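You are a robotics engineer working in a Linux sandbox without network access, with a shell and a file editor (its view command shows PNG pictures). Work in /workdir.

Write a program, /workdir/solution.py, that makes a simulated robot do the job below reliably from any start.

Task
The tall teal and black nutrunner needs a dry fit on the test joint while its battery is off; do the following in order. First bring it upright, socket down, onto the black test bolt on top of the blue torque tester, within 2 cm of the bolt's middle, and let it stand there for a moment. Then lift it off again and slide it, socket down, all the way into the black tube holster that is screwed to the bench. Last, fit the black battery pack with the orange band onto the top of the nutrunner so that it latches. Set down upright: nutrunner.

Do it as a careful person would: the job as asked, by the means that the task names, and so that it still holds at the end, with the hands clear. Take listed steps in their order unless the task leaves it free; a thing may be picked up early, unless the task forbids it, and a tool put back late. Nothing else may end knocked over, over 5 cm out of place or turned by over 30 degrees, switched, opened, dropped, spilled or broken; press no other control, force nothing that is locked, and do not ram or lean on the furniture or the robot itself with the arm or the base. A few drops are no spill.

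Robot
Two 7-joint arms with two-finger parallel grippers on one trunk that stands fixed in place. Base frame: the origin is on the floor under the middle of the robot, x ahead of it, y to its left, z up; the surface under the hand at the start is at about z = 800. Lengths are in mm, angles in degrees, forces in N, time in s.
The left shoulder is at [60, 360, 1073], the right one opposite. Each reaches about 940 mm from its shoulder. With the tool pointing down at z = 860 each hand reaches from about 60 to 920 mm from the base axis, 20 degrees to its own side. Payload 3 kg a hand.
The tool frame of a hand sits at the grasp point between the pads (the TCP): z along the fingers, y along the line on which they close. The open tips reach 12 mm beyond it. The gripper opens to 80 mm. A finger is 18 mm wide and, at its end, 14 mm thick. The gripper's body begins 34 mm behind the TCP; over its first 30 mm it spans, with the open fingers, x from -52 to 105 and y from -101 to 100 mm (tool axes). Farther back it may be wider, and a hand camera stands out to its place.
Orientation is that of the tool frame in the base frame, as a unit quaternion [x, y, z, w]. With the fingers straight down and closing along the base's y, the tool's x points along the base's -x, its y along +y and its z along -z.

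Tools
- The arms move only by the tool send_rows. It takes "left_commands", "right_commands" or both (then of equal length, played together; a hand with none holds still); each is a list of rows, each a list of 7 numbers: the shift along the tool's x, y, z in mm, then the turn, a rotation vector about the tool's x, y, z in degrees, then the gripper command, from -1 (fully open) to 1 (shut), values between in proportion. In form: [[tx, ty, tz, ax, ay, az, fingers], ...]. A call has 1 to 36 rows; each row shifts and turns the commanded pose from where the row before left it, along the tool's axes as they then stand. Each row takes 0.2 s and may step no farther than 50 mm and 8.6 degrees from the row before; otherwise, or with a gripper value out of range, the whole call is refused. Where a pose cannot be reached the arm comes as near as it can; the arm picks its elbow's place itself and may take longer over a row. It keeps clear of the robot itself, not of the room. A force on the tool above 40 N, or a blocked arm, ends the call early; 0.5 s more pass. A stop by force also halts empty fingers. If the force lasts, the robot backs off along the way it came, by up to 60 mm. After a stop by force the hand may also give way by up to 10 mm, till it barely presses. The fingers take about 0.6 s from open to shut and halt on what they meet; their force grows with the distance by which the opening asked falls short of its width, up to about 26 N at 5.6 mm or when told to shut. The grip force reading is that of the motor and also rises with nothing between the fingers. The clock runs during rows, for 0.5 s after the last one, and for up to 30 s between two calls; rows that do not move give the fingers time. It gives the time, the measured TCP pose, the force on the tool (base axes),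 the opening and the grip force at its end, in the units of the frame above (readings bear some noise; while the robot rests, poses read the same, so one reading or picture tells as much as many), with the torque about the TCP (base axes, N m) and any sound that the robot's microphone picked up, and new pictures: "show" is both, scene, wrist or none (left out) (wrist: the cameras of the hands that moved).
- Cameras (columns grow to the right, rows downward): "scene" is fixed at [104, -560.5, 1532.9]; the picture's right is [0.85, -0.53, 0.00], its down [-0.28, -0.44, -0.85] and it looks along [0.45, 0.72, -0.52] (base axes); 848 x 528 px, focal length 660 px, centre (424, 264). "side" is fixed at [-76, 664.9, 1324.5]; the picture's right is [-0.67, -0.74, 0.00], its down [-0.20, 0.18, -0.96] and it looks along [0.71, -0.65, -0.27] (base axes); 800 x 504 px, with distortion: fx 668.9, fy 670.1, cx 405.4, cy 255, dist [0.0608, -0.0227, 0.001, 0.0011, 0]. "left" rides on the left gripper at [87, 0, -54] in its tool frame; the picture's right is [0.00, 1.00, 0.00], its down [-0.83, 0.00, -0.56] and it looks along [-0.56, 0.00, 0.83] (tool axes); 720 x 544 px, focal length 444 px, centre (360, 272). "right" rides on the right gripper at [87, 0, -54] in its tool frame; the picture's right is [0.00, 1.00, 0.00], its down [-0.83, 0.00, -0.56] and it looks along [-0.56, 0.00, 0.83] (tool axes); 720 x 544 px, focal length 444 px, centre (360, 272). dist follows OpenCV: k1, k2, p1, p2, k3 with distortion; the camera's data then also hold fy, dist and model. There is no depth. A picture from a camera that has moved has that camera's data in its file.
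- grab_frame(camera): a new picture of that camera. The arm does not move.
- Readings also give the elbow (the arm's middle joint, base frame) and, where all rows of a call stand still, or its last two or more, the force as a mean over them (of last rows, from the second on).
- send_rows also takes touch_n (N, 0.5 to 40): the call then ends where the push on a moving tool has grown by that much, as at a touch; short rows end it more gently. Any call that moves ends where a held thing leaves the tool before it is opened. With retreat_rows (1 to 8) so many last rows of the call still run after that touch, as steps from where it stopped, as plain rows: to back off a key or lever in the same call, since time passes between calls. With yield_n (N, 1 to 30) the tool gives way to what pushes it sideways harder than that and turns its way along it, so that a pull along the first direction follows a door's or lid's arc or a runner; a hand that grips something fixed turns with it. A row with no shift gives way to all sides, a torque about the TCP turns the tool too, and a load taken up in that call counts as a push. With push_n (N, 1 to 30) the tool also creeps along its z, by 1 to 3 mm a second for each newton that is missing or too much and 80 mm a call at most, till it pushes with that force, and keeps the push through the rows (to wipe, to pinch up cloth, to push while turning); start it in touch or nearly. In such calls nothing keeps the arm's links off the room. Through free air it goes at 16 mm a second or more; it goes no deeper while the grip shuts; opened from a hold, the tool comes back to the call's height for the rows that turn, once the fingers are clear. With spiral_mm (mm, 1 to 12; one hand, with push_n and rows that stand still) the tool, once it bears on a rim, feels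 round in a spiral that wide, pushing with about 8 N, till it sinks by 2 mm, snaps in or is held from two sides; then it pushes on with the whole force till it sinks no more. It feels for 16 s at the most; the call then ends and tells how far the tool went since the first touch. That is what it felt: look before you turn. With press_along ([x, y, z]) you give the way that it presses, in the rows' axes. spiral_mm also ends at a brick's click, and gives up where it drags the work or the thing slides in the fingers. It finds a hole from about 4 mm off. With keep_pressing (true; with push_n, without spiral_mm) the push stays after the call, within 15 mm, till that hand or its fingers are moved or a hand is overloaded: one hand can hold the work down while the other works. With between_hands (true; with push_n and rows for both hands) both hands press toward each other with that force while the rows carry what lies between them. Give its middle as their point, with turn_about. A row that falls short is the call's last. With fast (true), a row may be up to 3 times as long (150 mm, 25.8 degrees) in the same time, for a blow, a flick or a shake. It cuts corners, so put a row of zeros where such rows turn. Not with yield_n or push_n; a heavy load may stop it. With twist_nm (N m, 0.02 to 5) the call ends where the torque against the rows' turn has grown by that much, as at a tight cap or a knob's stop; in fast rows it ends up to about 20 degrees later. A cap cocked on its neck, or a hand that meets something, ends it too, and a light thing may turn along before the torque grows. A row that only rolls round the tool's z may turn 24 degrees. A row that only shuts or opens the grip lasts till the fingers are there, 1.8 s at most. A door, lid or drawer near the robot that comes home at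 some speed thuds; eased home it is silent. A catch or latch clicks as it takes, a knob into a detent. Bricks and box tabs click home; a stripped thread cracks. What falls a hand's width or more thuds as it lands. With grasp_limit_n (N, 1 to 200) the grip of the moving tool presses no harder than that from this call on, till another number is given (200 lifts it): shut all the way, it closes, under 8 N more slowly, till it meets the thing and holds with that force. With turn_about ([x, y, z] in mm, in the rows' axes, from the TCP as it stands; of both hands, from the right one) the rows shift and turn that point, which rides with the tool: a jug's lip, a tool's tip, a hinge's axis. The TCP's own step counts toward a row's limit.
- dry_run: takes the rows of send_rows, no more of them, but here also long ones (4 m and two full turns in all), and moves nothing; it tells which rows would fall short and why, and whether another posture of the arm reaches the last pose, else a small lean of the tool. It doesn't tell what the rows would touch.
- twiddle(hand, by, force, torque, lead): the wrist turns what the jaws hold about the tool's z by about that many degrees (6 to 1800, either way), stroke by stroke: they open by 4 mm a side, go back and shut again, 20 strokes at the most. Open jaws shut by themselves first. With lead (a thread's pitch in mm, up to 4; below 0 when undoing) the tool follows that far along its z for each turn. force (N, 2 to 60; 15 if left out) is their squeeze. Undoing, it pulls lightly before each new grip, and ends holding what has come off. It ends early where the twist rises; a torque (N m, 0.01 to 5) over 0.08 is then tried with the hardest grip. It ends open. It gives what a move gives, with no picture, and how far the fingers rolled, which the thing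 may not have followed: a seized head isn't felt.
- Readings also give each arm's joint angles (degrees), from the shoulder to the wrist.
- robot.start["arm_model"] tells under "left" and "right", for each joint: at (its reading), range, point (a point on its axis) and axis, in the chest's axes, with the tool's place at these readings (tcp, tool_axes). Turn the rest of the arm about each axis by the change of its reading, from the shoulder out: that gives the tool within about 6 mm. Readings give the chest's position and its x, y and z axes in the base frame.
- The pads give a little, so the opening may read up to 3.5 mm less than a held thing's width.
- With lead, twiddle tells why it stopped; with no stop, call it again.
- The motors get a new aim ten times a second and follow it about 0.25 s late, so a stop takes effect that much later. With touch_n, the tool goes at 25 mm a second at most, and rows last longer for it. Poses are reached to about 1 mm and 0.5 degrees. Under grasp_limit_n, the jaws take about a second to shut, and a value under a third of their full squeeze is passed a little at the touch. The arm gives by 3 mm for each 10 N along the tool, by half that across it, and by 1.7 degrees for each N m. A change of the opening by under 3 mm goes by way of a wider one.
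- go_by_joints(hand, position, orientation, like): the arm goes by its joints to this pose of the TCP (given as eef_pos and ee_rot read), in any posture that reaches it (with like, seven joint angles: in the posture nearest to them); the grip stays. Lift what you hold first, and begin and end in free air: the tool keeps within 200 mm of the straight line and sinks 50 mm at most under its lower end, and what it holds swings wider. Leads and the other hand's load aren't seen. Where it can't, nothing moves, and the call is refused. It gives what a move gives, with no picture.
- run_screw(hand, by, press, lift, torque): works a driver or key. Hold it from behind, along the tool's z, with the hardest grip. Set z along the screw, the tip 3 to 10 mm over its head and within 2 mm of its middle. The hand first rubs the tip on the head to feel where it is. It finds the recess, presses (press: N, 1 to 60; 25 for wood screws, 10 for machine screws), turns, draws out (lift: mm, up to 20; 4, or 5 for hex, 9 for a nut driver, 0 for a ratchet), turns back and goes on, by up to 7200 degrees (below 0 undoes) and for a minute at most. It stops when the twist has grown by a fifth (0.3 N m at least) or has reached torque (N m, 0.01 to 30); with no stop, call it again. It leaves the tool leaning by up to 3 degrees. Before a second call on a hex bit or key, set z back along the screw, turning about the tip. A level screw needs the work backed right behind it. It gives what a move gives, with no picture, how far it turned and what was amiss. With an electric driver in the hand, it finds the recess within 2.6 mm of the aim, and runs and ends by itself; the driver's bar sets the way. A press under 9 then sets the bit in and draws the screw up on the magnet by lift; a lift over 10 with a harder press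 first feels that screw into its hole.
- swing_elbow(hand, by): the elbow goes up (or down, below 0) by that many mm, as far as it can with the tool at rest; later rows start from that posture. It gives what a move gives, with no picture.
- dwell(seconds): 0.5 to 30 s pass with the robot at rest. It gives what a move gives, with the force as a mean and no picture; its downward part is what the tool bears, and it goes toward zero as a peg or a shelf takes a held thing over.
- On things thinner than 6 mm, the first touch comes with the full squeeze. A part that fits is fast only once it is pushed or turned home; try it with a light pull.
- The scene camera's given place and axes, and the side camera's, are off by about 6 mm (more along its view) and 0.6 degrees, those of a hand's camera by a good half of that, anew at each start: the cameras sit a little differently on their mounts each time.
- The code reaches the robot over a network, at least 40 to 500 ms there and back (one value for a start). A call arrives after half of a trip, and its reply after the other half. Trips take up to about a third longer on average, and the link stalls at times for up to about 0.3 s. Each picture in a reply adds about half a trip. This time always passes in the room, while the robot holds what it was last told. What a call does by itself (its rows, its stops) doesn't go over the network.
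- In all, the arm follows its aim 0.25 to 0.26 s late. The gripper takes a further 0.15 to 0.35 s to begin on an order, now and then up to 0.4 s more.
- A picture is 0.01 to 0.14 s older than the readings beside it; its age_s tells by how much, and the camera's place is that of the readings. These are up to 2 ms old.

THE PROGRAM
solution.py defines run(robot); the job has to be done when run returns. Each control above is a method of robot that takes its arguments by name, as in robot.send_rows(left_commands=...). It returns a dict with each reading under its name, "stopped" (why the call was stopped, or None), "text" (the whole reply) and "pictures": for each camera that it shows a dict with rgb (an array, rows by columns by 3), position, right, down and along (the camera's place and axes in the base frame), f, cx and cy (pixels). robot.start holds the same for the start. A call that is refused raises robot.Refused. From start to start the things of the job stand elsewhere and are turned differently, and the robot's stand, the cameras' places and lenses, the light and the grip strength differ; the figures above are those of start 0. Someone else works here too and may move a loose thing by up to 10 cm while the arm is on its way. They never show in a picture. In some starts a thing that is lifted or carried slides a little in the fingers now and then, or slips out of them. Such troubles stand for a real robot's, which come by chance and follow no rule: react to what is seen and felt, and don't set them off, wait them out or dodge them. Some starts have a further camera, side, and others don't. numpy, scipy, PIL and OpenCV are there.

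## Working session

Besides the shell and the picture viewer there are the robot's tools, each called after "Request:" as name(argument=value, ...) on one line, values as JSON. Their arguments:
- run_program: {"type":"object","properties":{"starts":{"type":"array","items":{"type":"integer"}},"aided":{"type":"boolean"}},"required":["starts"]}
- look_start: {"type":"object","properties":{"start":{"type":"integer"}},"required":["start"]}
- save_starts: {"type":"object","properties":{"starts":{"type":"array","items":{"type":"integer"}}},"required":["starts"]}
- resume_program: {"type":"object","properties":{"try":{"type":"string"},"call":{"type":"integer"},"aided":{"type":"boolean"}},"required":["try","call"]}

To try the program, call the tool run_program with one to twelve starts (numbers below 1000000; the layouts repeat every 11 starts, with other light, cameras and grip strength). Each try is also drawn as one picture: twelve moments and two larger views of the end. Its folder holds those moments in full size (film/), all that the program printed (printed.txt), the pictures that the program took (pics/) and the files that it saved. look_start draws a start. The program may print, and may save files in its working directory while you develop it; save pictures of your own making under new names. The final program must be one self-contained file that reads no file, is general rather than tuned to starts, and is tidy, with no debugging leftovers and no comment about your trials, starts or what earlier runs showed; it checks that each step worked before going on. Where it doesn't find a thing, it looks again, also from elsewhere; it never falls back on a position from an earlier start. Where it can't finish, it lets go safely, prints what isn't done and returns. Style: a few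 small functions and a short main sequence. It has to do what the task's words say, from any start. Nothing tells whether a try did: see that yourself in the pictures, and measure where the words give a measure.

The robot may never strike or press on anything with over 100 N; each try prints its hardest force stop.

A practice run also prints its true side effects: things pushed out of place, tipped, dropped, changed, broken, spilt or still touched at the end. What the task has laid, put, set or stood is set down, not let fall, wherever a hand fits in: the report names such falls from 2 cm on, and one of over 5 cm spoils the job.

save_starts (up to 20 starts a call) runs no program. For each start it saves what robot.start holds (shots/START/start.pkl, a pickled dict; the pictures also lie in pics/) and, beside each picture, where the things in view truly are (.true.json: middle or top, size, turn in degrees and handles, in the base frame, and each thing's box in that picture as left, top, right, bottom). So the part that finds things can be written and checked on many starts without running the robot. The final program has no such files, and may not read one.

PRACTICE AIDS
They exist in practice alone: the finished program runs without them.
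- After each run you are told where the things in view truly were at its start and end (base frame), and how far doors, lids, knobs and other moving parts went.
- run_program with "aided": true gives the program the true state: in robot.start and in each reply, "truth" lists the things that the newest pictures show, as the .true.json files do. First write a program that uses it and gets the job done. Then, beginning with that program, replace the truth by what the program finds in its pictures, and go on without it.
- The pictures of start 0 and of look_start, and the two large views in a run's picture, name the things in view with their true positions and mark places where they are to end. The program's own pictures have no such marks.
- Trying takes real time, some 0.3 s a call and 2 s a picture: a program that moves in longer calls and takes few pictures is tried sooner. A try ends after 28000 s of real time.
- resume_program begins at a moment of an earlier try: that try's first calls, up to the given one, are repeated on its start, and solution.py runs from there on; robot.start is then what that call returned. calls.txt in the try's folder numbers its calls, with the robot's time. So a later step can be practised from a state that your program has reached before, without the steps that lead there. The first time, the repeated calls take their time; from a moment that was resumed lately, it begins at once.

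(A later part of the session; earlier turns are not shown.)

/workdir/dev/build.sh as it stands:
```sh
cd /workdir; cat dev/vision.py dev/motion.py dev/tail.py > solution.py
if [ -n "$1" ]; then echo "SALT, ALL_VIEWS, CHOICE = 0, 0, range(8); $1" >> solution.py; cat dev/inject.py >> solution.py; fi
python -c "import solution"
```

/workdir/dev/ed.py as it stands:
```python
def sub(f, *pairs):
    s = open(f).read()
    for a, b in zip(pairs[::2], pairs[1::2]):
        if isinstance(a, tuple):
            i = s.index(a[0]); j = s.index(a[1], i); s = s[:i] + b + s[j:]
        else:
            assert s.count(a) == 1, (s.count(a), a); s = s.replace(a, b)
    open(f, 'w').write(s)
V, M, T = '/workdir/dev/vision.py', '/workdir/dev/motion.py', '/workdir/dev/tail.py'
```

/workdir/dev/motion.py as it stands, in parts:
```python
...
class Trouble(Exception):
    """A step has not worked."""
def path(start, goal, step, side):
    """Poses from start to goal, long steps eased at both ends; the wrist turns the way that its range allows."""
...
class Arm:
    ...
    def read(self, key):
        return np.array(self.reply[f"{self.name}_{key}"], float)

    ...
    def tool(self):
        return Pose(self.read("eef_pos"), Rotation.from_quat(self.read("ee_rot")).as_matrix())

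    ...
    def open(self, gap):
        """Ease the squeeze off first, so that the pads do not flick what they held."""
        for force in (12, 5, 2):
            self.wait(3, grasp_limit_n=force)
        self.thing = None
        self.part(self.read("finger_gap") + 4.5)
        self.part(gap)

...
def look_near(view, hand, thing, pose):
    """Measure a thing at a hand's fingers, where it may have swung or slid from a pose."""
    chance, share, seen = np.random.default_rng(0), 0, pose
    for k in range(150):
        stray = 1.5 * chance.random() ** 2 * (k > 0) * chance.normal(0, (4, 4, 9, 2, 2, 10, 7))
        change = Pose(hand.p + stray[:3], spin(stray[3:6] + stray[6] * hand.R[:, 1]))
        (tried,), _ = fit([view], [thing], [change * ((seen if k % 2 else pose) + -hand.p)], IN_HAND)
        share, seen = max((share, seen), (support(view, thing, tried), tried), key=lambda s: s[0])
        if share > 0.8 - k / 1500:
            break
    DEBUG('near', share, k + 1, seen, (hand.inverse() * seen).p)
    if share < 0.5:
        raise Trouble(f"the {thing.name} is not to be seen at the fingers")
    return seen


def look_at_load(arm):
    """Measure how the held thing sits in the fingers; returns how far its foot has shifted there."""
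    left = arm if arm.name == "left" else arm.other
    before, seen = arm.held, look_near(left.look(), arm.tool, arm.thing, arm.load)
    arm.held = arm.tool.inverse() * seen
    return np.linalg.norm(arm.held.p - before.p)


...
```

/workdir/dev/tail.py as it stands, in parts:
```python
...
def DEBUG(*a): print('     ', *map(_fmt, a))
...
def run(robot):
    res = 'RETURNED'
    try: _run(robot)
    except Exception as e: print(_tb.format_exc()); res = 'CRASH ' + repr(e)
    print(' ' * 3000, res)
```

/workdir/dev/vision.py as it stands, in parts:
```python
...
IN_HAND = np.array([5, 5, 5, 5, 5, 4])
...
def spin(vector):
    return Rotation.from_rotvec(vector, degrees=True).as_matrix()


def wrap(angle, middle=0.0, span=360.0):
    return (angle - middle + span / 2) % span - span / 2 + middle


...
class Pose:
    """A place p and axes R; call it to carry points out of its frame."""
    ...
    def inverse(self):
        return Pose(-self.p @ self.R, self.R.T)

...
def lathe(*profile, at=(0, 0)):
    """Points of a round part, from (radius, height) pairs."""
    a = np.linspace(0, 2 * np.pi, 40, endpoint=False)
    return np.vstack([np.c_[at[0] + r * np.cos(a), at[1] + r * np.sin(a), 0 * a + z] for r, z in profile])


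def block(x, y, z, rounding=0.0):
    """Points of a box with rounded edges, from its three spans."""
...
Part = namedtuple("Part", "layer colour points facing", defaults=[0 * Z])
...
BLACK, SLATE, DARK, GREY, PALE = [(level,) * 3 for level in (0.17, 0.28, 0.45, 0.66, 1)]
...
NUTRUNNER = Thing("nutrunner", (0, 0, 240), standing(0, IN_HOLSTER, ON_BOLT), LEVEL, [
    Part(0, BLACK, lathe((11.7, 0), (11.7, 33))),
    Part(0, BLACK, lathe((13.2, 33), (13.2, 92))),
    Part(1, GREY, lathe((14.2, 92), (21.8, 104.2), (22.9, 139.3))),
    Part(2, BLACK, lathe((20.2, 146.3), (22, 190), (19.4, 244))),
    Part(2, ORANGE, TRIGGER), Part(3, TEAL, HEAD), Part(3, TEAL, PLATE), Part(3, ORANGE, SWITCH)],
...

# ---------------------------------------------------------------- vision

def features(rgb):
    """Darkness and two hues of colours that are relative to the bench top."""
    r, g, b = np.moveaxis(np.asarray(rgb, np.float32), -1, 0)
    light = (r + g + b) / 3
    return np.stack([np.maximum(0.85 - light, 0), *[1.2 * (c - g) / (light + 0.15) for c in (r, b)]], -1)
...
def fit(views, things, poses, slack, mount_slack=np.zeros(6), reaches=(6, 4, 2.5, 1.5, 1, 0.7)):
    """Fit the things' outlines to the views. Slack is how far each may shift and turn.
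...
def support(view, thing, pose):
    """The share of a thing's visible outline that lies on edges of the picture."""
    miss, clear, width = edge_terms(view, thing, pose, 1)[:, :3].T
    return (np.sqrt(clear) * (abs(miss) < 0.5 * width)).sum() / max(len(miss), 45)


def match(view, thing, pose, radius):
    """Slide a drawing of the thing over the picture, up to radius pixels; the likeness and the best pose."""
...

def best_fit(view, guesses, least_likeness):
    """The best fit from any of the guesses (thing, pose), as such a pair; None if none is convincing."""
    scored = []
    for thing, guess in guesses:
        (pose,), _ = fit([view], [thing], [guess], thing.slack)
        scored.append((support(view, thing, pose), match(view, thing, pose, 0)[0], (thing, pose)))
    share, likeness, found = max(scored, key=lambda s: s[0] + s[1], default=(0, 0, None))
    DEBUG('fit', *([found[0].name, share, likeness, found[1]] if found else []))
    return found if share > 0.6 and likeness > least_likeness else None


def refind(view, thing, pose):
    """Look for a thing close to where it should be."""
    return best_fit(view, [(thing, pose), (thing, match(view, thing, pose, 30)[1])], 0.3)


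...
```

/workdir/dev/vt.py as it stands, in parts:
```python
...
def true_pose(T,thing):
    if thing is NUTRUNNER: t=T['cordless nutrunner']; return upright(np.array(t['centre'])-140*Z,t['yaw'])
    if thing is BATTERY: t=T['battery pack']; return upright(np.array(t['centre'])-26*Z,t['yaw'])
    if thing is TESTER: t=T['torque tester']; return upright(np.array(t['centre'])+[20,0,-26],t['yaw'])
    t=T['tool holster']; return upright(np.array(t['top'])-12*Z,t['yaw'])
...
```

```bash
cd /workdir; cat > dev/near.py <<'E'
exec(open('/workdir/dev/vt.py').read())
builtins.VERB=False
def about(pose,pivot,vec): return Pose(pivot, spin(vec)) * (pose + -pivot)
def near(view, hand, thing, pose, pre=1, stop=.8, slope=1500, reaches=(6, 4, 2.5, 1.5, 1, 0.7), lk=0, slack=IN_HAND):
    chance, best = np.random.default_rng(0), (0,0,pose)
    for k in range(150):
        G=[]
        for stray in 1.5 * chance.random() ** 1.5 * (k > 0) * chance.normal(0, (4, 4, 9, 2, 2, 10, 7),(pre,7)):
            G.append(Pose(hand.p + stray[:3], spin(stray[3:6] + stray[6] * hand.R[:, 1])) * ((best[2] if k % 2 else pose) + -hand.p))
        g=max(G,key=lambda g:match(view,thing,g,0)[0]) if pre>1 else G[0]
        (tried,), _ = fit([view], [thing], [g], slack, reaches=reaches)
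        s=support(view, thing, tried)
        best = max(best, (s+(lk and lk*match(view,thing,tried,0)[0]),s,tried), key=lambda s: s[0])
        if best[1] > stop - k / slope: break
    return best[1],k+1,best[2]
if __name__=='__main__':
  F=[f for r in ('038_start3','039_start15','039_start8','039_start9','039_start6') for f in sorted(glob.glob(f'/workdir/runs/{r}/shot_*.pkl'))]
  V=[v for v in map(load,F) if ('look_at_load' in v.where or 'stands_free' in v.where) and 'battery' not in v.where and 'cordless nutrunner' in v.T and v.T['cordless nutrunner']['tilt']<10 and 'take' not in v.where]
  for arg in sys.argv[1:]:
   rng=np.random.default_rng(1); N=[]; bad=[]; t0=time.time(); o=eval(f'dict({arg})'); th=NUTRUNNER
   if o.pop('more',0):
     ring=lambda y: (lathe((3.1,0),at=(y,269.5))[:,[2,0,1]]+(-24.8,0,0))
     th=th._replace(parts=th.parts+[Part(4,GREY,ring(y),-X) for y in (-18.3,18.3)]+[Part(4,BLACK,block((-24.8,-24.8),(-13,13),(257.5,265.4)),-X)])
   for v in V:
    tp=true_pose(v.T,NUTRUNNER); t=v.T['cordless nutrunner']
    g=about(tp,tp(250*Z),rng.normal(0,6)*v.tool.R[:,1]+rng.normal(0,(2,2,10)))+rng.normal((0,0,6),(4,4,6))
    s,n,p=near(v,Pose(g(250*Z),v.tool.R),th,g,**o); N.append(n)
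    if abs(p.tilt-t['tilt'])>.9 or abs(wrap(p.yaw-t['yaw']))>5: bad.append(f'{s:.2f}/{p.tilt:.0f}')
   print(arg,len(bad),'of',len(V),round(np.mean(N)),round((time.time()-t0)/len(V),1),*bad)
E
(python dev/near.py "pre=8,lk=1" "pre=8,lk=1,reaches=(3,2,1.5,1,.7)" "pre=1,lk=1,reaches=(3,2,1.5,1,.7)" & python dev/near.py "pre=8,lk=1,more=1" "pre=8,lk=1,stop=.85,slope=600" "pre=1,lk=1"; wait)
```

```text
pre=8,lk=1,more=1 12 of 42 10 0.9 0.83/2 0.79/2 0.86/2 0.81/1 0.86/2 0.87/2 0.84/2 0.82/2 0.85/2 0.87/2 0.85/2 0.84/1
pre=8,lk=1,stop=.85,slope=600 4 of 42 29 2.1 0.71/8 0.73/7 0.78/2 0.81/2
pre=1,lk=1 2 of 42 25 0.8 0.78/2 0.51/11
pre=8,lk=1 3 of 42 27 1.7 0.71/8 0.78/2 0.80/2
pre=8,lk=1,reaches=(3,2,1.5,1,.7) 6 of 42 45 2.6 0.69/9 0.64/9 0.71/9 0.72/7 0.78/2 0.62/7
pre=1,lk=1,reaches=(3,2,1.5,1,.7) 7 of 42 50 1.2 0.78/1 0.69/2 0.75/2 0.78/2 0.66/6 0.79/2 0.56/16
```

```bash
cd /workdir; cat > /tmp/e.py <<'E'
import sys; sys.path.insert(0,'/workdir/dev')
from ed import *
sub(V, ('def best_fit', 'def refind'), '''def sighting(view, thing, guess, slack):
    """The fit from a guess, rated by its outline and by its colours."""
    (pose,), _ = fit([view], [thing], [guess], slack)
    return Sighting(support(view, thing, pose), match(view, thing, pose, 0)[0], thing, pose)


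def best_of(sightings):
    return max(sightings, key=lambda s: s.support + s.likeness, default=Sighting(0, 0, None, None))


def best_fit(view, guesses, least_likeness):
    """The best fit from any of the guesses (thing, pose), as such a pair; None if none is convincing."""
    best = best_of(sighting(view, thing, guess, thing.slack) for thing, guess in guesses)
    DEBUG('fit', *([best.thing.name, best.support, best.likeness, best.pose] if best.thing else []))
    return (best.thing, best.pose) if best.support > 0.6 and best.likeness > least_likeness else None


''', '''# ---------------------------------------------------------------- vision

''', '''# ---------------------------------------------------------------- vision

Sighting = namedtuple("Sighting", "support likeness thing pose")


''')
sub(M, ('    chance, share, seen =', "def look_at_load"), '''    chance, best = np.random.default_rng(0), sighting(view, thing, pose, IN_HAND)
    for k in range(150):
        if best.support > 0.8 - k / 1500:
            break
        stray = 1.5 * chance.random() ** 1.5 * chance.normal(0, (4, 4, 9, 2, 2, 10, 7))
        change = Pose(hand.p + stray[:3], spin(stray[3:6] + stray[6] * hand.R[:, 1])) * Pose(-hand.p)
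        best = best_of([best, sighting(view, thing, change * (best.pose if k % 2 else pose), IN_HAND)])
    DEBUG('near', best.support, k, best.pose, (hand.inverse() * best.pose).p)
    if best.support < 0.55:
        raise Trouble(f"the {thing.name} is not to be seen at the fingers")
    return best.pose


''')
sub(T, "print(' ' * 3000, res)", "print(' ' * 2600, res)")
E
python /tmp/e.py && sh dev/build.sh
```

```text
(no output)
```

Request:
run_program(starts=[6,15,1,2], aided=true)

```text
start 6: the program ran to its end; ended at 435 s after 163 calls; force stops 0; side effects: none; picture: runs/040_start6/film.png
truly, at the start (base frame, mm): cordless nutrunner middle [490.0, -26.0, 940.0], turned 139.0 degrees; torque tester middle [680.0, 25.0, 826.0], turned -90.0 degrees; tool holster top [720.0, 170.0, 812.0], turned -90.0 degrees; direction switch middle [471.0, -2.0, 1062.0], slid to 0.0 (shut 0.0, open 12.0); nutrunner trigger middle [472.0, -47.0, 1000.0], slid to -0.0 (shut 0.0, open 6.0); pallet switch middle [675.0, 355.0, 882.0], turned to 0.0 degrees (shut 0.0, open 90.0); test bolt middle [700.0, 25.0, 856.0], turned to 0.0 degrees (shut 0.0, open 790.0)
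truly, at the end (base frame, mm): cordless nutrunner middle [721.0, 171.0, 956.0], turned -27.0 degrees; torque tester middle [680.0, 25.0, 826.0], turned -90.0 degrees; tool holster top [720.0, 170.0, 812.0], turned -90.0 degrees; battery pack middle [722.0, 172.0, 1122.0], turned -27.0 degrees; direction switch middle [746.0, 153.0, 1078.0], slid to 0.1 (shut 0.0, open 12.0); nutrunner trigger middle [734.0, 195.0, 1015.0], slid to -0.0 (shut 0.0, open 6.0); left nest clamp middle [705.0, -370.0, 882.0], turned to 0.0 degrees (shut 0.0, open 100.0); seat pan middle [729.0, -610.0, 843.0], turned -90.0 degrees; alignment pin middle [645.0, -300.0, 827.0], turned -70.0 degrees; alignment pin middle [645.0, -265.0, 827.0], turned -90.0 degrees; pallet switch middle [675.0, 355.0, 882.0], turned to 0.0 degrees (shut 0.0, open 90.0); emergency stop button middle [770.0, 340.0, 898.0], slid to 0.0 (shut 0.0, open 8.0); test bolt middle [700.0, 25.0, 856.0], turned to 0.0 degrees (shut 0.0, open 790.0); flange bolt middle [645.0, -185.0, 826.0], turned -44.0 degrees; flange bolt middle [680.0, -185.0, 826.0], turned 25.0 degrees
truly, parts that move: direction switch slides from 0 (shut) to 12 (open) mm: 0 at the start, 0 to 0.1 on the way, 0.1 at the end; nutrunner trigger slides from 0 (shut) to 6 (open) mm: -0 at the start, -0 to -0 on the way, -0 at the end; pallet switch turns from 0 (shut) to 90 (open) degrees: 0 at the start, 0 to 0 on the way, 0 at the end; test bolt turns from 0 (shut) to 790 (open) degrees: 0 at the start, 0 to 0 on the way, 0 at the end; left nest clamp turns from 0 (shut) to 100 (open) degrees: 0 at the start, 0 to 0 on the way, 0 at the end; emergency stop button slides from 0 (shut) to 8 (open) mm: 0 at the start, 0 to 0 on the way, 0 at the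 end; scanner trigger slides from 0 (shut) to 4 (open) mm: -0 at the start, -0 to -0 on the way, -0 at the end; slide switch turns from 0 (shut) to 90 (open) degrees: 0 at the start, 0 to 0 on the way, 0 at the end
                                                                                                                                                                                                                                                                                                                                                                                                                                                                                                                                                                                                                                                                                                                                                                                                                                                                                                                                                                                                                                                                                                                                                                                                                                                                                                                                                                                                                                                                                                                                                                                                                                                                                                                                                                                                                                                                                                                                                                                                                                                                                                                                                                                                                                                                         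                                                                                                                                                                                                                                                                                                                  RETURNED

start 15: the program ran to its end; ended at 455 s after 185 calls; force stops 0; side effects: none; picture: runs/040_start15/film.png
truly, at the start (base frame, mm): cordless nutrunner middle [399.0, 296.0, 940.0], turned -179.0 degrees; torque tester middle [680.0, 125.0, 826.0], turned -90.0 degrees; tool holster top [720.0, 270.0, 812.0], turned -90.0 degrees; direction switch middle [369.0, 301.0, 1062.0], slid to 0.0 (shut 0.0, open 12.0); nutrunner trigger middle [399.0, 269.0, 1000.0], slid to -0.0 (shut 0.0, open 6.0); flange bolt middle [645.0, -40.0, 826.0], turned -67.0 degrees; flange bolt middle [645.0, -85.0, 826.0], turned -44.0 degrees; flange bolt middle [645.0, 5.0, 826.0], turned -90.0 degrees; battery pack middle [480.0, -100.0, 826.0], turned -90.0 degrees; flange bolt middle [680.0, -40.0, 826.0], turned 2.0 degrees; flange bolt middle [680.0, -85.0, 826.0], turned 25.0 degrees; flange bolt middle [680.0, 5.0, 826.0], turned -21.0 degrees
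truly, at the end (base frame, mm): cordless nutrunner middle [721.0, 271.0, 955.0], turned -22.0 degrees; torque tester middle [680.0, 125.0, 826.0], turned -90.0 degrees; tool holster top [720.0, 270.0, 812.0], turned -90.0 degrees; battery pack middle [722.0, 273.0, 1121.0], turned -22.0 degrees; direction switch middle [747.0, 256.0, 1077.0], slid to 0.1 (shut 0.0, open 12.0); nutrunner trigger middle [731.0, 297.0, 1015.0], slid to -0.0 (shut 0.0, open 6.0); seat pan middle [729.0, -510.0, 843.0], turned -90.0 degrees; left nest clamp middle [705.0, -270.0, 882.0], turned to 0.0 degrees (shut 0.0, open 100.0); right nest clamp middle [705.0, -751.0, 882.0], turned to 0.0 degrees (shut 0.0, open 100.0); pallet switch middle [675.0, 455.0, 882.0], turned to 0.0 degrees (shut 0.0, open 90.0); emergency stop button middle [770.0, 440.0, 898.0], slid to 0.0 (shut 0.0, open 8.0); test bolt middle [700.0, 125.0, 856.0], turned to -0.0 degrees (shut 0.0, open 790.0); alignment pin middle [645.0, -200.0, 827.0], turned -70.0 degrees
truly, parts that move: direction switch slides from 0 (shut) to 12 (open) mm: 0 at the start, 0 to 0.2 on the way, 0.1 at the end; nutrunner trigger slides from 0 (shut) to 6 (open) mm: -0 at the start, -0 to -0 on the way, -0 at the end; left nest clamp turns from 0 (shut) to 100 (open) degrees: 0 at the start, 0 to 0 on the way, 0 at the end; right nest clamp turns from 0 (shut) to 100 (open) degrees: 0 at the start, 0 to 0 on the way, 0 at the end; test bolt turns from 0 (shut) to 790 (open) degrees: 0 at the start, 0 to 0 on the way, -0 at the end; pallet switch turns from 0 (shut) to 90 (open) degrees: 0 at the start, 0 to 0 on the way, 0 at the end; emergency stop button slides from 0 (shut) to 8 (open) mm: 0 at the start, 0 to 0 on the way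, 0 at the end; scanner trigger slides from 0 (shut) to 4 (open) mm: -0 at the start, -0 to -0 on the way, -0 at the end
                                                                                                                                                                                                                                                                                                                                                                                                                                                                                                                                                                                                                                                                                                                                                                                                                                                                                                                                                                                                                                                                                                                                                                                                                                                                                                                                                                                                                                                                                                                                                                                                                                                                                                                                                                                                                                                                                                                                                                                                                                                                                                                                                                                                                                                                                                                                                                       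                                                                                                                                                                                                                    RETURNED

start 1: the program ran to its end; ended at 369 s after 145 calls; force stops 0; side effects: none; picture: runs/040_start1/film.png
truly, at the start (base frame, mm): cordless nutrunner middle [606.0, 155.0, 940.0], turned -34.0 degrees; torque tester middle [680.0, 125.0, 826.0], turned -90.0 degrees; tool holster top [720.0, 270.0, 812.0], turned -90.0 degrees; direction switch middle [627.0, 134.0, 1062.0], slid to 0.0 (shut 0.0, open 12.0); nutrunner trigger middle [621.0, 177.0, 1000.0], slid to -0.0 (shut 0.0, open 6.0)
truly, at the end (base frame, mm): cordless nutrunner middle [720.0, 271.0, 953.0], turned -23.0 degrees; torque tester middle [680.0, 125.0, 826.0], turned -90.0 degrees; tool holster top [720.0, 270.0, 812.0], turned -90.0 degrees; battery pack middle [719.0, 273.0, 1119.0], turned -24.0 degrees; direction switch middle [744.0, 255.0, 1076.0], slid to 0.0 (shut 0.0, open 12.0); nutrunner trigger middle [730.0, 297.0, 1013.0], slid to -0.0 (shut 0.0, open 6.0); seat pan middle [729.0, -510.0, 843.0], turned -90.0 degrees; left nest clamp middle [705.0, -270.0, 882.0], turned to 0.0 degrees (shut 0.0, open 100.0); right nest clamp middle [705.0, -751.0, 882.0], turned to 0.0 degrees (shut 0.0, open 100.0); pallet switch middle [675.0, 455.0, 882.0], turned to 0.0 degrees (shut 0.0, open 90.0); emergency stop button middle [770.0, 440.0, 898.0], slid to 0.0 (shut 0.0, open 8.0); test bolt middle [700.0, 125.0, 856.0], turned to 0.0 degrees (shut 0.0, open 790.0); alignment pin middle [645.0, -200.0, 827.0], turned -70.0 degrees
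truly, parts that move: direction switch slides from 0 (shut) to 12 (open) mm: 0 at the start, 0 to 0 on the way, 0 at the end; nutrunner trigger slides from 0 (shut) to 6 (open) mm: -0 at the start, -0 to -0 on the way, -0 at the end; left nest clamp turns from 0 (shut) to 100 (open) degrees: 0 at the start, 0 to 0 on the way, 0 at the end; right nest clamp turns from 0 (shut) to 100 (open) degrees: 0 at the start, 0 to 0 on the way, 0 at the end; test bolt turns from 0 (shut) to 790 (open) degrees: 0 at the start, 0 to 0 on the way, 0 at the end; pallet switch turns from 0 (shut) to 90 (open) degrees: 0 at the start, 0 to 0 on the way, 0 at the end; emergency stop button slides from 0 (shut) to 8 (open) mm: 0 at the start, 0 to 0 on the way, 0 at the end; scanner trigger slides from 0 (shut) to 4 (open) mm: -0 at the start, -0 to -0 on the way, -0 at the end
                                                                                                                                                                                                                                                                                                                                                                                                                                                                                                                                                                                                                                                                                                                                                                                                                                                                                                                                                                                                                                                                                                                                                                                                                                                                                                                                                                                                                                                                                                                                                                                       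                                                                                                                                                                                                                                                                                                                                                                                                                                                                                                                                                                                                                                                                                                                                                                                                                                                                                                                                                                                                    RETURNED

start 2: the program ran to its end; ended at 432 s after 187 calls; force stops 0; side effects: none; picture: runs/040_start2/film.png
truly, at the start (base frame, mm): cordless nutrunner middle [357.0, 190.0, 940.0], turned 133.0 degrees; torque tester middle [630.0, 75.0, 826.0], turned -90.0 degrees; tool holster top [670.0, 220.0, 812.0], turned -90.0 degrees; direction switch middle [341.0, 216.0, 1062.0], slid to 0.0 (shut 0.0, open 12.0); nutrunner trigger middle [337.0, 172.0, 1000.0], slid to -0.0 (shut 0.0, open 6.0); pallet switch middle [625.0, 405.0, 882.0], turned to 0.0 degrees (shut 0.0, open 90.0); test bolt middle [650.0, 75.0, 856.0], turned to 0.0 degrees (shut 0.0, open 790.0); flange bolt middle [595.0, -45.0, 826.0], turned -90.0 degrees; flange bolt middle [595.0, -90.0, 826.0], turned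 -67.0 degrees; flange bolt middle [630.0, -45.0, 826.0], turned -21.0 degrees; slide switch middle [625.0, 495.0, 882.0], turned to 0.0 degrees (shut 0.0, open 90.0); flange bolt middle [630.0, -90.0, 826.0], turned 2.0 degrees; flange bolt middle [595.0, -135.0, 826.0], turned -44.0 degrees; flange bolt middle [665.0, -45.0, 826.0], turned 48.0 degrees; flange bolt middle [665.0, -90.0, 826.0], turned 71.0 degrees; flange bolt middle [630.0, -135.0, 826.0], turned 25.0 degrees
truly, at the end (base frame, mm): cordless nutrunner middle [671.0, 221.0, 954.0], turned -22.0 degrees; torque tester middle [630.0, 75.0, 826.0], turned -90.0 degrees; tool holster top [670.0, 220.0, 812.0], turned -90.0 degrees; battery pack middle [672.0, 223.0, 1120.0], turned -21.0 degrees; direction switch middle [697.0, 206.0, 1076.0], slid to 0.1 (shut 0.0, open 12.0); nutrunner trigger middle [681.0, 247.0, 1014.0], slid to -0.0 (shut 0.0, open 6.0); left nest clamp middle [655.0, -320.0, 882.0], turned to 0.0 degrees (shut 0.0, open 100.0); seat pan middle [679.0, -560.0, 843.0], turned -90.0 degrees; alignment pin middle [595.0, -250.0, 827.0], turned -70.0 degrees; pallet switch middle [625.0, 405.0, 882.0], turned to 0.0 degrees (shut 0.0, open 90.0); alignment pin middle [595.0, -215.0, 827.0], turned -90.0 degrees; right nest clamp middle [655.0, -801.0, 882.0], turned to 0.0 degrees (shut 0.0, open 100.0); emergency stop button middle [720.0, 390.0, 898.0], slid to 0.0 (shut 0.0, open 8.0); test bolt middle [650.0, 75.0, 856.0], turned to 0.0 degrees (shut 0.0, open 790.0)
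truly, parts that move: direction switch slides from 0 (shut) to 12 (open) mm: 0 at the start, 0 to 0.2 on the way, 0.1 at the end; nutrunner trigger slides from 0 (shut) to 6 (open) mm: -0 at the start, -0 to -0 on the way, -0 at the end; pallet switch turns from 0 (shut) to 90 (open) degrees: 0 at the start, 0 to 0 on the way, 0 at the end; test bolt turns from 0 (shut) to 790 (open) degrees: 0 at the start, 0 to 0 on the way, 0 at the end; slide switch turns from 0 (shut) to 90 (open) degrees: 0 at the start, 0 to 0 on the way, 0 at the end; left nest clamp turns from 0 (shut) to 100 (open) degrees: 0 at the start, 0 to 0 on the way, 0 at the end; right nest clamp turns from 0 (shut) to 100 (open) degrees: 0 at the start, 0 to 0 on the way, 0 at the end; emergency stop button slides from 0 (shut) to 8 (open) mm: 0 at the start, 0 to 0 on the way, 0 at the end
                                                                                                                                                                                                                                                                                                                                                                                                                                                                                                                                                                                                                                                                                                                                                                                                                                                                                                                                                                                                                                                                                                                                                                                                                                                                                                                                                                                                                                                                                                                                                                                     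                                                                                                                                                                                                                                                                                                                                                                                                                                                                                                                                                                                                                                                                                                                                                                                                                                                                                                                                                                                                      RETURNED
```

```bash
cd /workdir; python dev/brief.py 040 900; for r in 040_start15 040_start2 040_start1 040_start6; do echo $r; grep -A1 "LOOK.*stands_free\|LOOK.*dry_fit/see_at" runs/$r/printed.txt | grep -v '^--' | sed 's/achieve.*\/\(.*\/see_at\)/\1/' | cut -c1-130; done
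```

```text
== 040_start1 RETURNED ['368.4'] hold61 p6 p0 hold62 p-1 p8 p-2 hold50 SNAP
== 040_start2 RETURNED ['431.9'] hold62 p0 p-1 hold61 p-1 p-1 hold49 SNAP
== 040_start6 RETURNED ['435.2'] hold61 p6 p0 hold62 p-1 p1 hold50 SLIP fit_battery/carry/move [317s #25] battery slipped out of the left hand. hold50 SNAP
== 040_start15 RETURNED ['454.9'] hold62 SLIP dry_fit/bring/carry/move [84s #6] N slipped out of the left hand. down hold61 p0 hold62 p-1 p0 hold50 SNAP
040_start15
   LOOK 15 t 241.5 stands_free/see_at | cor [700.0, 125.0, 995.0] -28.0 0
      near 0.83 0 [698.6 125.2 854.3] yaw -27.7 tilt 0.2 [ 28.5   0.  258.1]
   LOOK 16 t 255.2 dry_fit/see_at | cor [700.0, 125.0, 995.0] -28.0 0
      near 0.84 0 [699.  124.7 854.6] yaw -27.7 tilt 0.1 [ 35.7  -0.3 312.3]
040_start2
   LOOK 9 t 126.2 stands_free/see_at | cor [657.0, 75.0, 995.0] -28.0 3
      near 0.86 14 [650.1  75.2 853.2] yaw -28.4 tilt 3.0 [ 30.9  -0.1 258.8]
   LOOK 13 t 169.0 stands_free/see_at | cor [649.0, 75.0, 995.0] -26.0 0
      near 0.87 0 [649.8  75.3 852.9] yaw -26.3 tilt 0.1 [ 28.    0.4 259.7]
   LOOK 14 t 182.7 dry_fit/see_at | cor [649.0, 75.0, 995.0] -26.0 0
      near 0.82 0 [650.   74.8 853.1] yaw -26.6 tilt 0.1 [ 33.5  -0.3 313.9]
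040_start1
   LOOK 13 t 136.5 stands_free/see_at | cor [700.0, 125.0, 995.0] -29.0 0
      near 0.82 0 [699.  124.6 854. ] yaw -28.5 tilt 0.1 [ 10.3  16.3 268.1]
   LOOK 14 t 151.1 dry_fit/see_at | cor [700.0, 125.0, 995.0] -29.0 0
      near 0.86 0 [699.1 124.3 854.1] yaw -28.7 tilt 0.1 [ 11.4  17.3 313. ]
040_start6
   LOOK 10 t 138.9 stands_free/see_at | cor [700.0, 25.0, 995.0] -34.0 0
      near 0.87 0 [699.9  24.9 855.4] yaw -33.5 tilt 0.2 [ 25.9  -0.5 260.3]
   LOOK 11 t 154.0 dry_fit/see_at | cor [700.0, 25.0, 995.0] -34.0 0
      near 0.84 0 [700.   24.4 855.3] yaw -33.7 tilt 0.1 [ 31.4   0.5 309.9]
```

Request:
run_program(starts=[19,20,21,22,23,24,25,26,27,29], aided=true)

```text
start 19: the program ran to its end; ended at 356 s after 140 calls; force stops 0; side effects: none; picture: runs/041_start19/film.png
truly, at the start (base frame, mm): cordless nutrunner middle [450.0, -23.0, 940.0], turned 119.0 degrees; torque tester middle [680.0, 75.0, 826.0], turned -90.0 degrees; tool holster top [720.0, 220.0, 812.0], turned -90.0 degrees; nutrunner trigger middle [426.0, -36.0, 1000.0], slid to -0.0 (shut 0.0, open 6.0); pallet switch middle [675.0, 405.0, 882.0], turned to 0.0 degrees (shut 0.0, open 90.0); test bolt middle [700.0, 75.0, 856.0], turned to 0.0 degrees (shut 0.0, open 790.0); emergency stop button middle [770.0, 390.0, 898.0], slid to 0.0 (shut 0.0, open 8.0)
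truly, at the end (base frame, mm): cordless nutrunner middle [721.0, 221.0, 954.0], turned -23.0 degrees; torque tester middle [680.0, 75.0, 826.0], turned -90.0 degrees; tool holster top [720.0, 220.0, 812.0], turned -90.0 degrees; battery pack middle [721.0, 223.0, 1120.0], turned -23.0 degrees; direction switch middle [746.0, 206.0, 1076.0], slid to 0.1 (shut 0.0, open 12.0); nutrunner trigger middle [731.0, 247.0, 1014.0], slid to -0.0 (shut 0.0, open 6.0); left nest clamp middle [705.0, -320.0, 882.0], turned to 0.0 degrees (shut 0.0, open 100.0); seat pan middle [729.0, -560.0, 843.0], turned -90.0 degrees; alignment pin middle [645.0, -250.0, 827.0], turned -70.0 degrees; pallet switch middle [675.0, 405.0, 882.0], turned to 0.0 degrees (shut 0.0, open 90.0); alignment pin middle [645.0, -215.0, 827.0], turned -90.0 degrees; emergency stop button middle [770.0, 390.0, 898.0], slid to 0.0 (shut 0.0, open 8.0); test bolt middle [700.0, 75.0, 856.0], turned to 0.0 degrees (shut 0.0, open 790.0); right nest clamp middle [705.0, -801.0, 882.0], turned to 0.0 degrees (shut 0.0, open 100.0)
truly, parts that move: nutrunner trigger slides from 0 (shut) to 6 (open) mm: -0 at the start, -0 to -0 on the way, -0 at the end; pallet switch turns from 0 (shut) to 90 (open) degrees: 0 at the start, 0 to 0 on the way, 0 at the end; test bolt turns from 0 (shut) to 790 (open) degrees: 0 at the start, 0 to 0 on the way, 0 at the end; emergency stop button slides from 0 (shut) to 8 (open) mm: 0 at the start, 0 to 0 on the way, 0 at the end; left nest clamp turns from 0 (shut) to 100 (open) degrees: 0 at the start, 0 to 0 on the way, 0 at the end; right nest clamp turns from 0 (shut) to 100 (open) degrees: 0 at the start, 0 to 0 on the way, 0 at the end; direction switch slides from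 0 (shut) to 12 (open) mm: 0 at the start, 0 to 0.1 on the way, 0.1 at the end; scanner trigger slides from 0 (shut) to 4 (open) mm: -0 at the start, -0 to -0 on the way, -0 at the end
                                                                                                                                                                                                                                                                                                                                                                                                                                                                                                                                                                                                                                                                                                                                                                                                                                                                                                                                                                                                                                                                                                                                                                                                                                                                                                                                                                                                                                                                                                                                                                                                                                                                                                                                                                                                                                                                                                                                                                                                                                                                                                                                                                                                                                                                                                       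                                                                                                                                                                                                                                                                                    RETURNED

start 20: the program ran to its end; ended at 902 s after 296 calls; force stops 0; side effects: none; picture: runs/041_start20/film.png
truly, at the start (base frame, mm): cordless nutrunner middle [543.0, 344.0, 940.0], turned -151.0 degrees; torque tester middle [730.0, 125.0, 826.0], turned -90.0 degrees; tool holster top [770.0, 270.0, 812.0], turned -90.0 degrees; direction switch middle [514.0, 335.0, 1062.0], slid to 0.0 (shut 0.0, open 12.0); nutrunner trigger middle [556.0, 320.0, 1000.0], slid to -0.0 (shut 0.0, open 6.0)
truly, at the end (base frame, mm): cordless nutrunner middle [770.0, 269.0, 956.0], turned -23.0 degrees; torque tester middle [730.0, 125.0, 826.0], turned -90.0 degrees; tool holster top [770.0, 270.0, 812.0], turned -90.0 degrees; battery pack middle [530.0, -100.0, 826.0], turned -90.0 degrees; flange bolt middle [697.0, -86.0, 826.0], turned -44.0 degrees; flange bolt middle [697.0, -42.0, 826.0], turned -67.0 degrees; alignment pin middle [695.0, -165.0, 827.0], turned -90.0 degrees; flange bolt middle [697.0, 3.0, 826.0], turned -90.0 degrees; alignment pin middle [695.0, -200.0, 827.0], turned -70.0 degrees; flange bolt middle [732.0, -86.0, 826.0], turned 25.0 degrees; flange bolt middle [732.0, -50.0, 826.0], turned -3.0 degrees; bolt tray middle [732.0, -41.0, 818.0], turned -89.0 degrees; flange bolt middle [733.0, 3.0, 826.0], turned -21.0 degrees; flange bolt middle [768.0, -49.0, 826.0], turned 74.0 degrees; flange bolt middle [767.0, 16.0,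 826.0], turned 43.0 degrees; left nest clamp middle [755.0, -269.0, 882.0], turned to 0.0 degrees (shut 0.0, open 100.0)
truly, parts that move: direction switch slides from 0 (shut) to 12 (open) mm: 0 at the start, 0 to 10.8 on the way, 0.6 at the end; nutrunner trigger slides from 0 (shut) to 6 (open) mm: -0 at the start, -0 to -0 on the way, -0 at the end; left nest clamp turns from 0 (shut) to 100 (open) degrees: 0 at the start, 0 to 0 on the way, 0 at the end; right nest clamp turns from 0 (shut) to 100 (open) degrees: 0 at the start, 0 to 0 on the way, 0 at the end; test bolt turns from 0 (shut) to 790 (open) degrees: 0 at the start, 0 to 0 on the way, 0 at the end; pallet switch turns from 0 (shut) to 90 (open) degrees: 0 at the start, 0 to 0 on the way, 0 at the end; emergency stop button slides from 0 (shut) to 8 (open) mm: 0 at the start, 0 to 0 on the way, 0 at the end; scanner trigger slides from 0 (shut) to 4 (open) mm: -0 at the start, -0 to -0 on the way, -0 at the end
                                                                                                                                                                                                                                                                                                                                                                                                                                                                                                                                                                                                                                                                                                                                                                                                                                                                                                                                                                                                                                                                                                                                                                                                                                                                                                                                                                                                                                                        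                                                                                                                                                                                                                                                                                                                                                                                                                                                                                                                                                                                                                                                                                                                                                                                                                                                                                                                                                                                                                                                                                                        CRASH SystemError('dev time limit')

start 21: the program ran to its end; ended at 380 s after 139 calls; force stops 0; side effects: none; picture: runs/041_start21/film.png
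truly, at the start (base frame, mm): cordless nutrunner middle [586.0, 94.0, 940.0], turned -107.0 degrees; torque tester middle [680.0, 75.0, 826.0], turned -90.0 degrees; tool holster top [720.0, 220.0, 812.0], turned -90.0 degrees; nutrunner trigger middle [612.0, 86.0, 1000.0], slid to -0.0 (shut 0.0, open 6.0); left nest clamp middle [705.0, -319.0, 882.0], turned to 0.0 degrees (shut 0.0, open 100.0); pallet switch middle [675.0, 405.0, 882.0], turned to 0.0 degrees (shut 0.0, open 90.0); flange bolt middle [645.0, -135.0, 826.0], turned -44.0 degrees; flange bolt middle [680.0, -135.0, 826.0], turned 25.0 degrees; flange bolt middle [645.0, -90.0, 826.0], turned -67.0 degrees; alignment pin middle [645.0, -215.0, 827.0], turned -90.0 degrees; flange bolt middle [680.0, -90.0, 826.0], turned 2.0 degrees
truly, at the end (base frame, mm): cordless nutrunner middle [720.0, 221.0, 955.0], turned -24.0 degrees; torque tester middle [680.0, 75.0, 826.0], turned -90.0 degrees; tool holster top [720.0, 220.0, 812.0], turned -90.0 degrees; battery pack middle [720.0, 224.0, 1121.0], turned -24.0 degrees; direction switch middle [744.0, 206.0, 1077.0], slid to 0.0 (shut 0.0, open 12.0); nutrunner trigger middle [731.0, 247.0, 1015.0], slid to -0.0 (shut 0.0, open 6.0); left nest clamp middle [705.0, -319.0, 882.0], turned to 0.0 degrees (shut 0.0, open 100.0); seat pan middle [729.0, -560.0, 843.0], turned -90.0 degrees; alignment pin middle [645.0, -250.0, 827.0], turned -70.0 degrees; pallet switch middle [675.0, 405.0, 882.0], turned to 0.0 degrees (shut 0.0, open 90.0); alignment pin middle [645.0, -215.0, 827.0], turned -90.0 degrees; emergency stop button middle [770.0, 390.0, 898.0], slid to 0.0 (shut 0.0, open 8.0); test bolt middle [700.0, 75.0, 856.0], turned to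 0.0 degrees (shut 0.0, open 790.0); right nest clamp middle [705.0, -801.0, 882.0], turned to 0.0 degrees (shut 0.0, open 100.0)
truly, parts that move: nutrunner trigger slides from 0 (shut) to 6 (open) mm: -0 at the start, -0 to -0 on the way, -0 at the end; left nest clamp turns from 0 (shut) to 100 (open) degrees: 0 at the start, 0 to 0 on the way, 0 at the end; pallet switch turns from 0 (shut) to 90 (open) degrees: 0 at the start, 0 to 0 on the way, 0 at the end; right nest clamp turns from 0 (shut) to 100 (open) degrees: 0 at the start, 0 to 0 on the way, 0 at the end; direction switch slides from 0 (shut) to 12 (open) mm: 0 at the start, 0 to 0 on the way, 0 at the end; test bolt turns from 0 (shut) to 790 (open) degrees: 0 at the start, 0 to 0 on the way, 0 at the end; emergency stop button slides from 0 (shut) to 8 (open) mm: 0 at the start, 0 to 0 on the way, 0 at the end; scanner trigger slides from 0 (shut) to 4 (open) mm: -0 at the start, -0 to -0 on the way, -0 at the end
                                                                                                                                                                                                                                                                                                                                                                                                                                                                                                                                                                                                                                                                                                                                                                                                                                                                                                                                                                                                                                                                                                                                                                                                                                                                                                                                                                                                                                                     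                                                                                                                                                                                                                                                                                                                                                                                                                                                                                                                                                                                                                                                                                                                                                                                                                                                                                                                                                                                                                                                                                                                                      RETURNED

start 22: the program ran to its end; ended at 386 s after 165 calls; force stops 0; side effects: none; picture: runs/041_start22/film.png
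truly, at the start (base frame, mm): cordless nutrunner middle [418.0, 140.0, 940.0], turned -103.0 degrees; torque tester middle [680.0, 75.0, 826.0], turned -90.0 degrees; tool holster top [720.0, 220.0, 812.0], turned -90.0 degrees; direction switch middle [405.0, 113.0, 1062.0], slid to 0.0 (shut 0.0, open 12.0); nutrunner trigger middle [444.0, 134.0, 1000.0], slid to -0.0 (shut 0.0, open 6.0); pallet switch middle [675.0, 405.0, 882.0], turned to 0.0 degrees (shut 0.0, open 90.0); slide switch middle [675.0, 495.0, 882.0], turned to 0.0 degrees (shut 0.0, open 90.0); battery pack middle [480.0, -150.0, 826.0], turned -90.0 degrees; emergency stop button middle [770.0, 390.0, 898.0], slid to 0.0 (shut 0.0, open 8.0)
truly, at the end (base frame, mm): cordless nutrunner middle [720.0, 221.0, 954.0], turned -23.0 degrees; torque tester middle [680.0, 75.0, 826.0], turned -90.0 degrees; tool holster top [720.0, 220.0, 812.0], turned -90.0 degrees; battery pack middle [721.0, 224.0, 1120.0], turned -23.0 degrees; direction switch middle [746.0, 206.0, 1076.0], slid to 0.0 (shut 0.0, open 12.0); nutrunner trigger middle [731.0, 247.0, 1014.0], slid to -0.0 (shut 0.0, open 6.0); left nest clamp middle [705.0, -320.0, 882.0], turned to 0.0 degrees (shut 0.0, open 100.0); seat pan middle [729.0, -560.0, 843.0], turned -90.0 degrees; alignment pin middle [645.0, -250.0, 827.0], turned -70.0 degrees; pallet switch middle [675.0, 405.0, 882.0], turned to 0.0 degrees (shut 0.0, open 90.0); alignment pin middle [645.0, -215.0, 827.0], turned -90.0 degrees; emergency stop button middle [770.0, 390.0, 898.0], slid to 0.0 (shut 0.0, open 8.0); test bolt middle [700.0, 75.0, 856.0], turned to 0.1 degrees (shut 0.0, open 790.0); right nest clamp middle [705.0, -801.0, 882.0], turned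 to 0.0 degrees (shut 0.0, open 100.0)
truly, parts that move: direction switch slides from 0 (shut) to 12 (open) mm: 0 at the start, 0 to 0.1 on the way, 0 at the end; nutrunner trigger slides from 0 (shut) to 6 (open) mm: -0 at the start, -0 to -0 on the way, -0 at the end; pallet switch turns from 0 (shut) to 90 (open) degrees: 0 at the start, 0 to 0 on the way, 0 at the end; slide switch turns from 0 (shut) to 90 (open) degrees: 0 at the start, 0 to 0 on the way, 0 at the end; emergency stop button slides from 0 (shut) to 8 (open) mm: 0 at the start, 0 to 0 on the way, 0 at the end; left nest clamp turns from 0 (shut) to 100 (open) degrees: 0 at the start, 0 to 0 on the way, 0 at the end; right nest clamp turns from 0 (shut) to 100 (open) degrees: 0 at the start, 0 to 0 on the way, 0 at the end; test bolt turns from 0 (shut) to 790 (open) degrees: 0 at the start, 0 to 0.1 on the way, 0.1 at the end
                                                                                                                                                                                                                                                                                                                                                                                                                                                                                                                                                                                                                                                                                                                                                                                                                                                                                                                                                                                                                                                                                                                                                                                                                                                                                                                                                                                                                                                                                                                                            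                                                                                                                                                                                                                                                                                                                                                                                                                                                                                                                                                                                                                                                                                                                                                                                                                                                                                                                                                                                                                                               RETURNED

start 23: the program ran to its end; ended at 317 s after 139 calls; force stops 0; side effects: none; picture: runs/041_start23/film.png
truly, at the start (base frame, mm): cordless nutrunner middle [606.0, 155.0, 940.0], turned -34.0 degrees; torque tester middle [680.0, 125.0, 826.0], turned -90.0 degrees; tool holster top [720.0, 270.0, 812.0], turned -90.0 degrees; direction switch middle [627.0, 134.0, 1062.0], slid to 0.0 (shut 0.0, open 12.0); nutrunner trigger middle [621.0, 177.0, 1000.0], slid to -0.0 (shut 0.0, open 6.0)
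truly, at the end (base frame, mm): cordless nutrunner middle [721.0, 271.0, 955.0], turned -22.0 degrees; torque tester middle [680.0, 125.0, 826.0], turned -90.0 degrees; tool holster top [720.0, 270.0, 812.0], turned -90.0 degrees; battery pack middle [721.0, 274.0, 1121.0], turned -21.0 degrees; direction switch middle [746.0, 257.0, 1077.0], slid to 0.1 (shut 0.0, open 12.0); nutrunner trigger middle [731.0, 297.0, 1014.0], slid to -0.0 (shut 0.0, open 6.0); seat pan middle [729.0, -510.0, 843.0], turned -90.0 degrees; left nest clamp middle [705.0, -269.0, 882.0], turned to 0.0 degrees (shut 0.0, open 100.0); right nest clamp middle [705.0, -751.0, 882.0], turned to 0.0 degrees (shut 0.0, open 100.0); pallet switch middle [675.0, 455.0, 882.0], turned to 0.0 degrees (shut 0.0, open 90.0); emergency stop button middle [770.0, 440.0, 898.0], slid to 0.0 (shut 0.0, open 8.0); test bolt middle [700.0, 125.0, 856.0], turned to 0.0 degrees (shut 0.0, open 790.0); alignment pin middle [645.0, -200.0, 827.0], turned -70.0 degrees
truly, parts that move: direction switch slides from 0 (shut) to 12 (open) mm: 0 at the start, 0 to 0.1 on the way, 0.1 at the end; nutrunner trigger slides from 0 (shut) to 6 (open) mm: -0 at the start, -0 to -0 on the way, -0 at the end; left nest clamp turns from 0 (shut) to 100 (open) degrees: 0 at the start, 0 to 0 on the way, 0 at the end; right nest clamp turns from 0 (shut) to 100 (open) degrees: 0 at the start, 0 to 0 on the way, 0 at the end; test bolt turns from 0 (shut) to 790 (open) degrees: 0 at the start, 0 to 0 on the way, 0 at the end; pallet switch turns from 0 (shut) to 90 (open) degrees: 0 at the start, 0 to 0 on the way, 0 at the end; emergency stop button slides from 0 (shut) to 8 (open) mm: 0 at the start, 0 to 0 on the way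, 0 at the end; scanner trigger slides from 0 (shut) to 4 (open) mm: -0 at the start, -0 to -0 on the way, -0 at the end
                                                                                                                                                                                                                                                                                                                                                                                                                                                                                                                                                                                                                                                                                                                                                                                                                                                                                                                                                                                                                                                                                                                                                                                                                                                                                                                                                                                                                                                                                                                                                                                                                                                                                                                                                                                                                                                                                                                                                                                                                                                                                                                                                                                                                                                                                                                                                                       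                                                                                                                                                                                                                    RETURNED

start 24: the program ran to its end; ended at 387 s after 149 calls; force stops 0; side effects: none; picture: runs/041_start24/film.png
truly, at the start (base frame, mm): cordless nutrunner middle [357.0, 190.0, 940.0], turned 133.0 degrees; torque tester middle [630.0, 75.0, 826.0], turned -90.0 degrees; tool holster top [670.0, 220.0, 812.0], turned -90.0 degrees; direction switch middle [341.0, 216.0, 1062.0], slid to 0.0 (shut 0.0, open 12.0); nutrunner trigger middle [337.0, 172.0, 1000.0], slid to -0.0 (shut 0.0, open 6.0); flange bolt middle [595.0, -45.0, 826.0], turned -90.0 degrees; flange bolt middle [595.0, -90.0, 826.0], turned -67.0 degrees; flange bolt middle [630.0, -45.0, 826.0], turned -21.0 degrees; flange bolt middle [595.0, -135.0, 826.0], turned -44.0 degrees; flange bolt middle [630.0, -90.0, 826.0], turned 2.0 degrees; test bolt middle [650.0, 75.0, 856.0], turned to 0.0 degrees (shut 0.0, open 790.0); flange bolt middle [630.0, -135.0, 826.0], turned 25.0 degrees; flange bolt middle [665.0, -45.0, 826.0], turned 48.0 degrees; flange bolt middle [665.0, -90.0, 826.0], turned 71.0 degrees; bolt tray middle [630.0, -90.0, 818.0], turned -90.0 degrees; battery pack middle [430.0, -150.0, 826.0], turned -90.0 degrees
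truly, at the end (base frame, mm): cordless nutrunner middle [671.0, 219.0, 954.0], turned -23.0 degrees; torque tester middle [630.0, 75.0, 826.0], turned -90.0 degrees; tool holster top [670.0, 220.0, 812.0], turned -90.0 degrees; battery pack middle [674.0, 218.0, 1120.0], turned -23.0 degrees; direction switch middle [698.0, 202.0, 1076.0], slid to 0.0 (shut 0.0, open 12.0); nutrunner trigger middle [683.0, 244.0, 1014.0], slid to -0.0 (shut 0.0, open 6.0); left nest clamp middle [655.0, -320.0, 882.0], turned to 0.0 degrees (shut 0.0, open 100.0); seat pan middle [679.0, -560.0, 843.0], turned -90.0 degrees; alignment pin middle [595.0, -250.0, 827.0], turned -70.0 degrees; pallet switch middle [625.0, 405.0, 882.0], turned to 0.0 degrees (shut 0.0, open 90.0); alignment pin middle [595.0, -215.0, 827.0], turned -90.0 degrees; right nest clamp middle [655.0, -801.0, 882.0], turned to 0.0 degrees (shut 0.0, open 100.0); test bolt middle [650.0, 75.0, 856.0], turned to 0.0 degrees (shut 0.0, open 790.0); emergency stop button middle [720.0, 390.0, 898.0], slid to 0.0 (shut 0.0, open 8.0)
truly, parts that move: direction switch slides from 0 (shut) to 12 (open) mm: 0 at the start, 0 to 0 on the way, 0 at the end; nutrunner trigger slides from 0 (shut) to 6 (open) mm: -0 at the start, -0 to -0 on the way, -0 at the end; test bolt turns from 0 (shut) to 790 (open) degrees: 0 at the start, 0 to 0 on the way, 0 at the end; left nest clamp turns from 0 (shut) to 100 (open) degrees: 0 at the start, 0 to 0 on the way, 0 at the end; right nest clamp turns from 0 (shut) to 100 (open) degrees: 0 at the start, 0 to 0 on the way, 0 at the end; pallet switch turns from 0 (shut) to 90 (open) degrees: 0 at the start, 0 to 0 on the way, 0 at the end; emergency stop button slides from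 0 (shut) to 8 (open) mm: 0 at the start, 0 to 0 on the way, 0 at the end; scanner trigger slides from 0 (shut) to 4 (open) mm: -0 at the start, -0 to -0 on the way, -0 at the end
                                                                                                                                                                                                                                                                                                                                                                                                                                                                                                                                                                                                                                                                                                                                                                                                                                                                                                                                                                                                                                                                                                                                                                                                                                                                                                                                                                                                                                                                                                                                                                                                                                                                                                                                                                                                                                                                                                                                                                                                                                                                                                                                                                                                                                                                                                            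                                                                                                                                                                                                                                                                               RETURNED

start 25: the program ran to its end; ended at 363 s after 148 calls; force stops 0; side effects: none; picture: runs/041_start25/film.png
truly, at the start (base frame, mm): cordless nutrunner middle [489.0, 30.0, 940.0], turned 113.0 degrees; torque tester middle [730.0, 75.0, 826.0], turned -90.0 degrees; tool holster top [770.0, 220.0, 812.0], turned -90.0 degrees; direction switch middle [483.0, 59.0, 1062.0], slid to 0.0 (shut 0.0, open 12.0); nutrunner trigger middle [464.0, 19.0, 1000.0], slid to -0.0 (shut 0.0, open 6.0); left nest clamp middle [755.0, -319.0, 882.0], turned to 0.0 degrees (shut 0.0, open 100.0)
truly, at the end (base frame, mm): cordless nutrunner middle [771.0, 221.0, 955.0], turned -24.0 degrees; torque tester middle [730.0, 75.0, 826.0], turned -90.0 degrees; tool holster top [770.0, 220.0, 812.0], turned -90.0 degrees; battery pack middle [773.0, 221.0, 1121.0], turned -24.0 degrees; direction switch middle [797.0, 204.0, 1076.0], slid to 0.0 (shut 0.0, open 12.0); nutrunner trigger middle [783.0, 246.0, 1014.0], slid to -0.0 (shut 0.0, open 6.0); left nest clamp middle [755.0, -319.0, 882.0], turned to 0.0 degrees (shut 0.0, open 100.0); seat pan middle [779.0, -560.0, 843.0], turned -90.0 degrees; pallet switch middle [725.0, 405.0, 882.0], turned to 0.0 degrees (shut 0.0, open 90.0); alignment pin middle [695.0, -250.0, 827.0], turned -70.0 degrees; test bolt middle [750.0, 75.0, 856.0], turned to 0.0 degrees (shut 0.0, open 790.0); emergency stop button middle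 [820.0, 390.0, 898.0], slid to 0.0 (shut 0.0, open 8.0); alignment pin middle [695.0, -215.0, 827.0], turned -90.0 degrees; right nest clamp middle [755.0, -801.0, 882.0], turned to 0.0 degrees (shut 0.0, open 100.0)
truly, parts that move: direction switch slides from 0 (shut) to 12 (open) mm: 0 at the start, 0 to 0 on the way, 0 at the end; nutrunner trigger slides from 0 (shut) to 6 (open) mm: -0 at the start, -0 to -0 on the way, -0 at the end; left nest clamp turns from 0 (shut) to 100 (open) degrees: 0 at the start, 0 to 0 on the way, 0 at the end; test bolt turns from 0 (shut) to 790 (open) degrees: 0 at the start, 0 to 0 on the way, 0 at the end; pallet switch turns from 0 (shut) to 90 (open) degrees: 0 at the start, 0 to 0 on the way, 0 at the end; emergency stop button slides from 0 (shut) to 8 (open) mm: 0 at the start, 0 to 0 on the way, 0 at the end; scanner trigger slides from 0 (shut) to 4 (open) mm: -0 at the start, -0 to -0 on the way, -0 at the end; slide switch turns from 0 (shut) to 90 (open) degrees: 0 at the start, 0 to 0 on the way, 0 at the end
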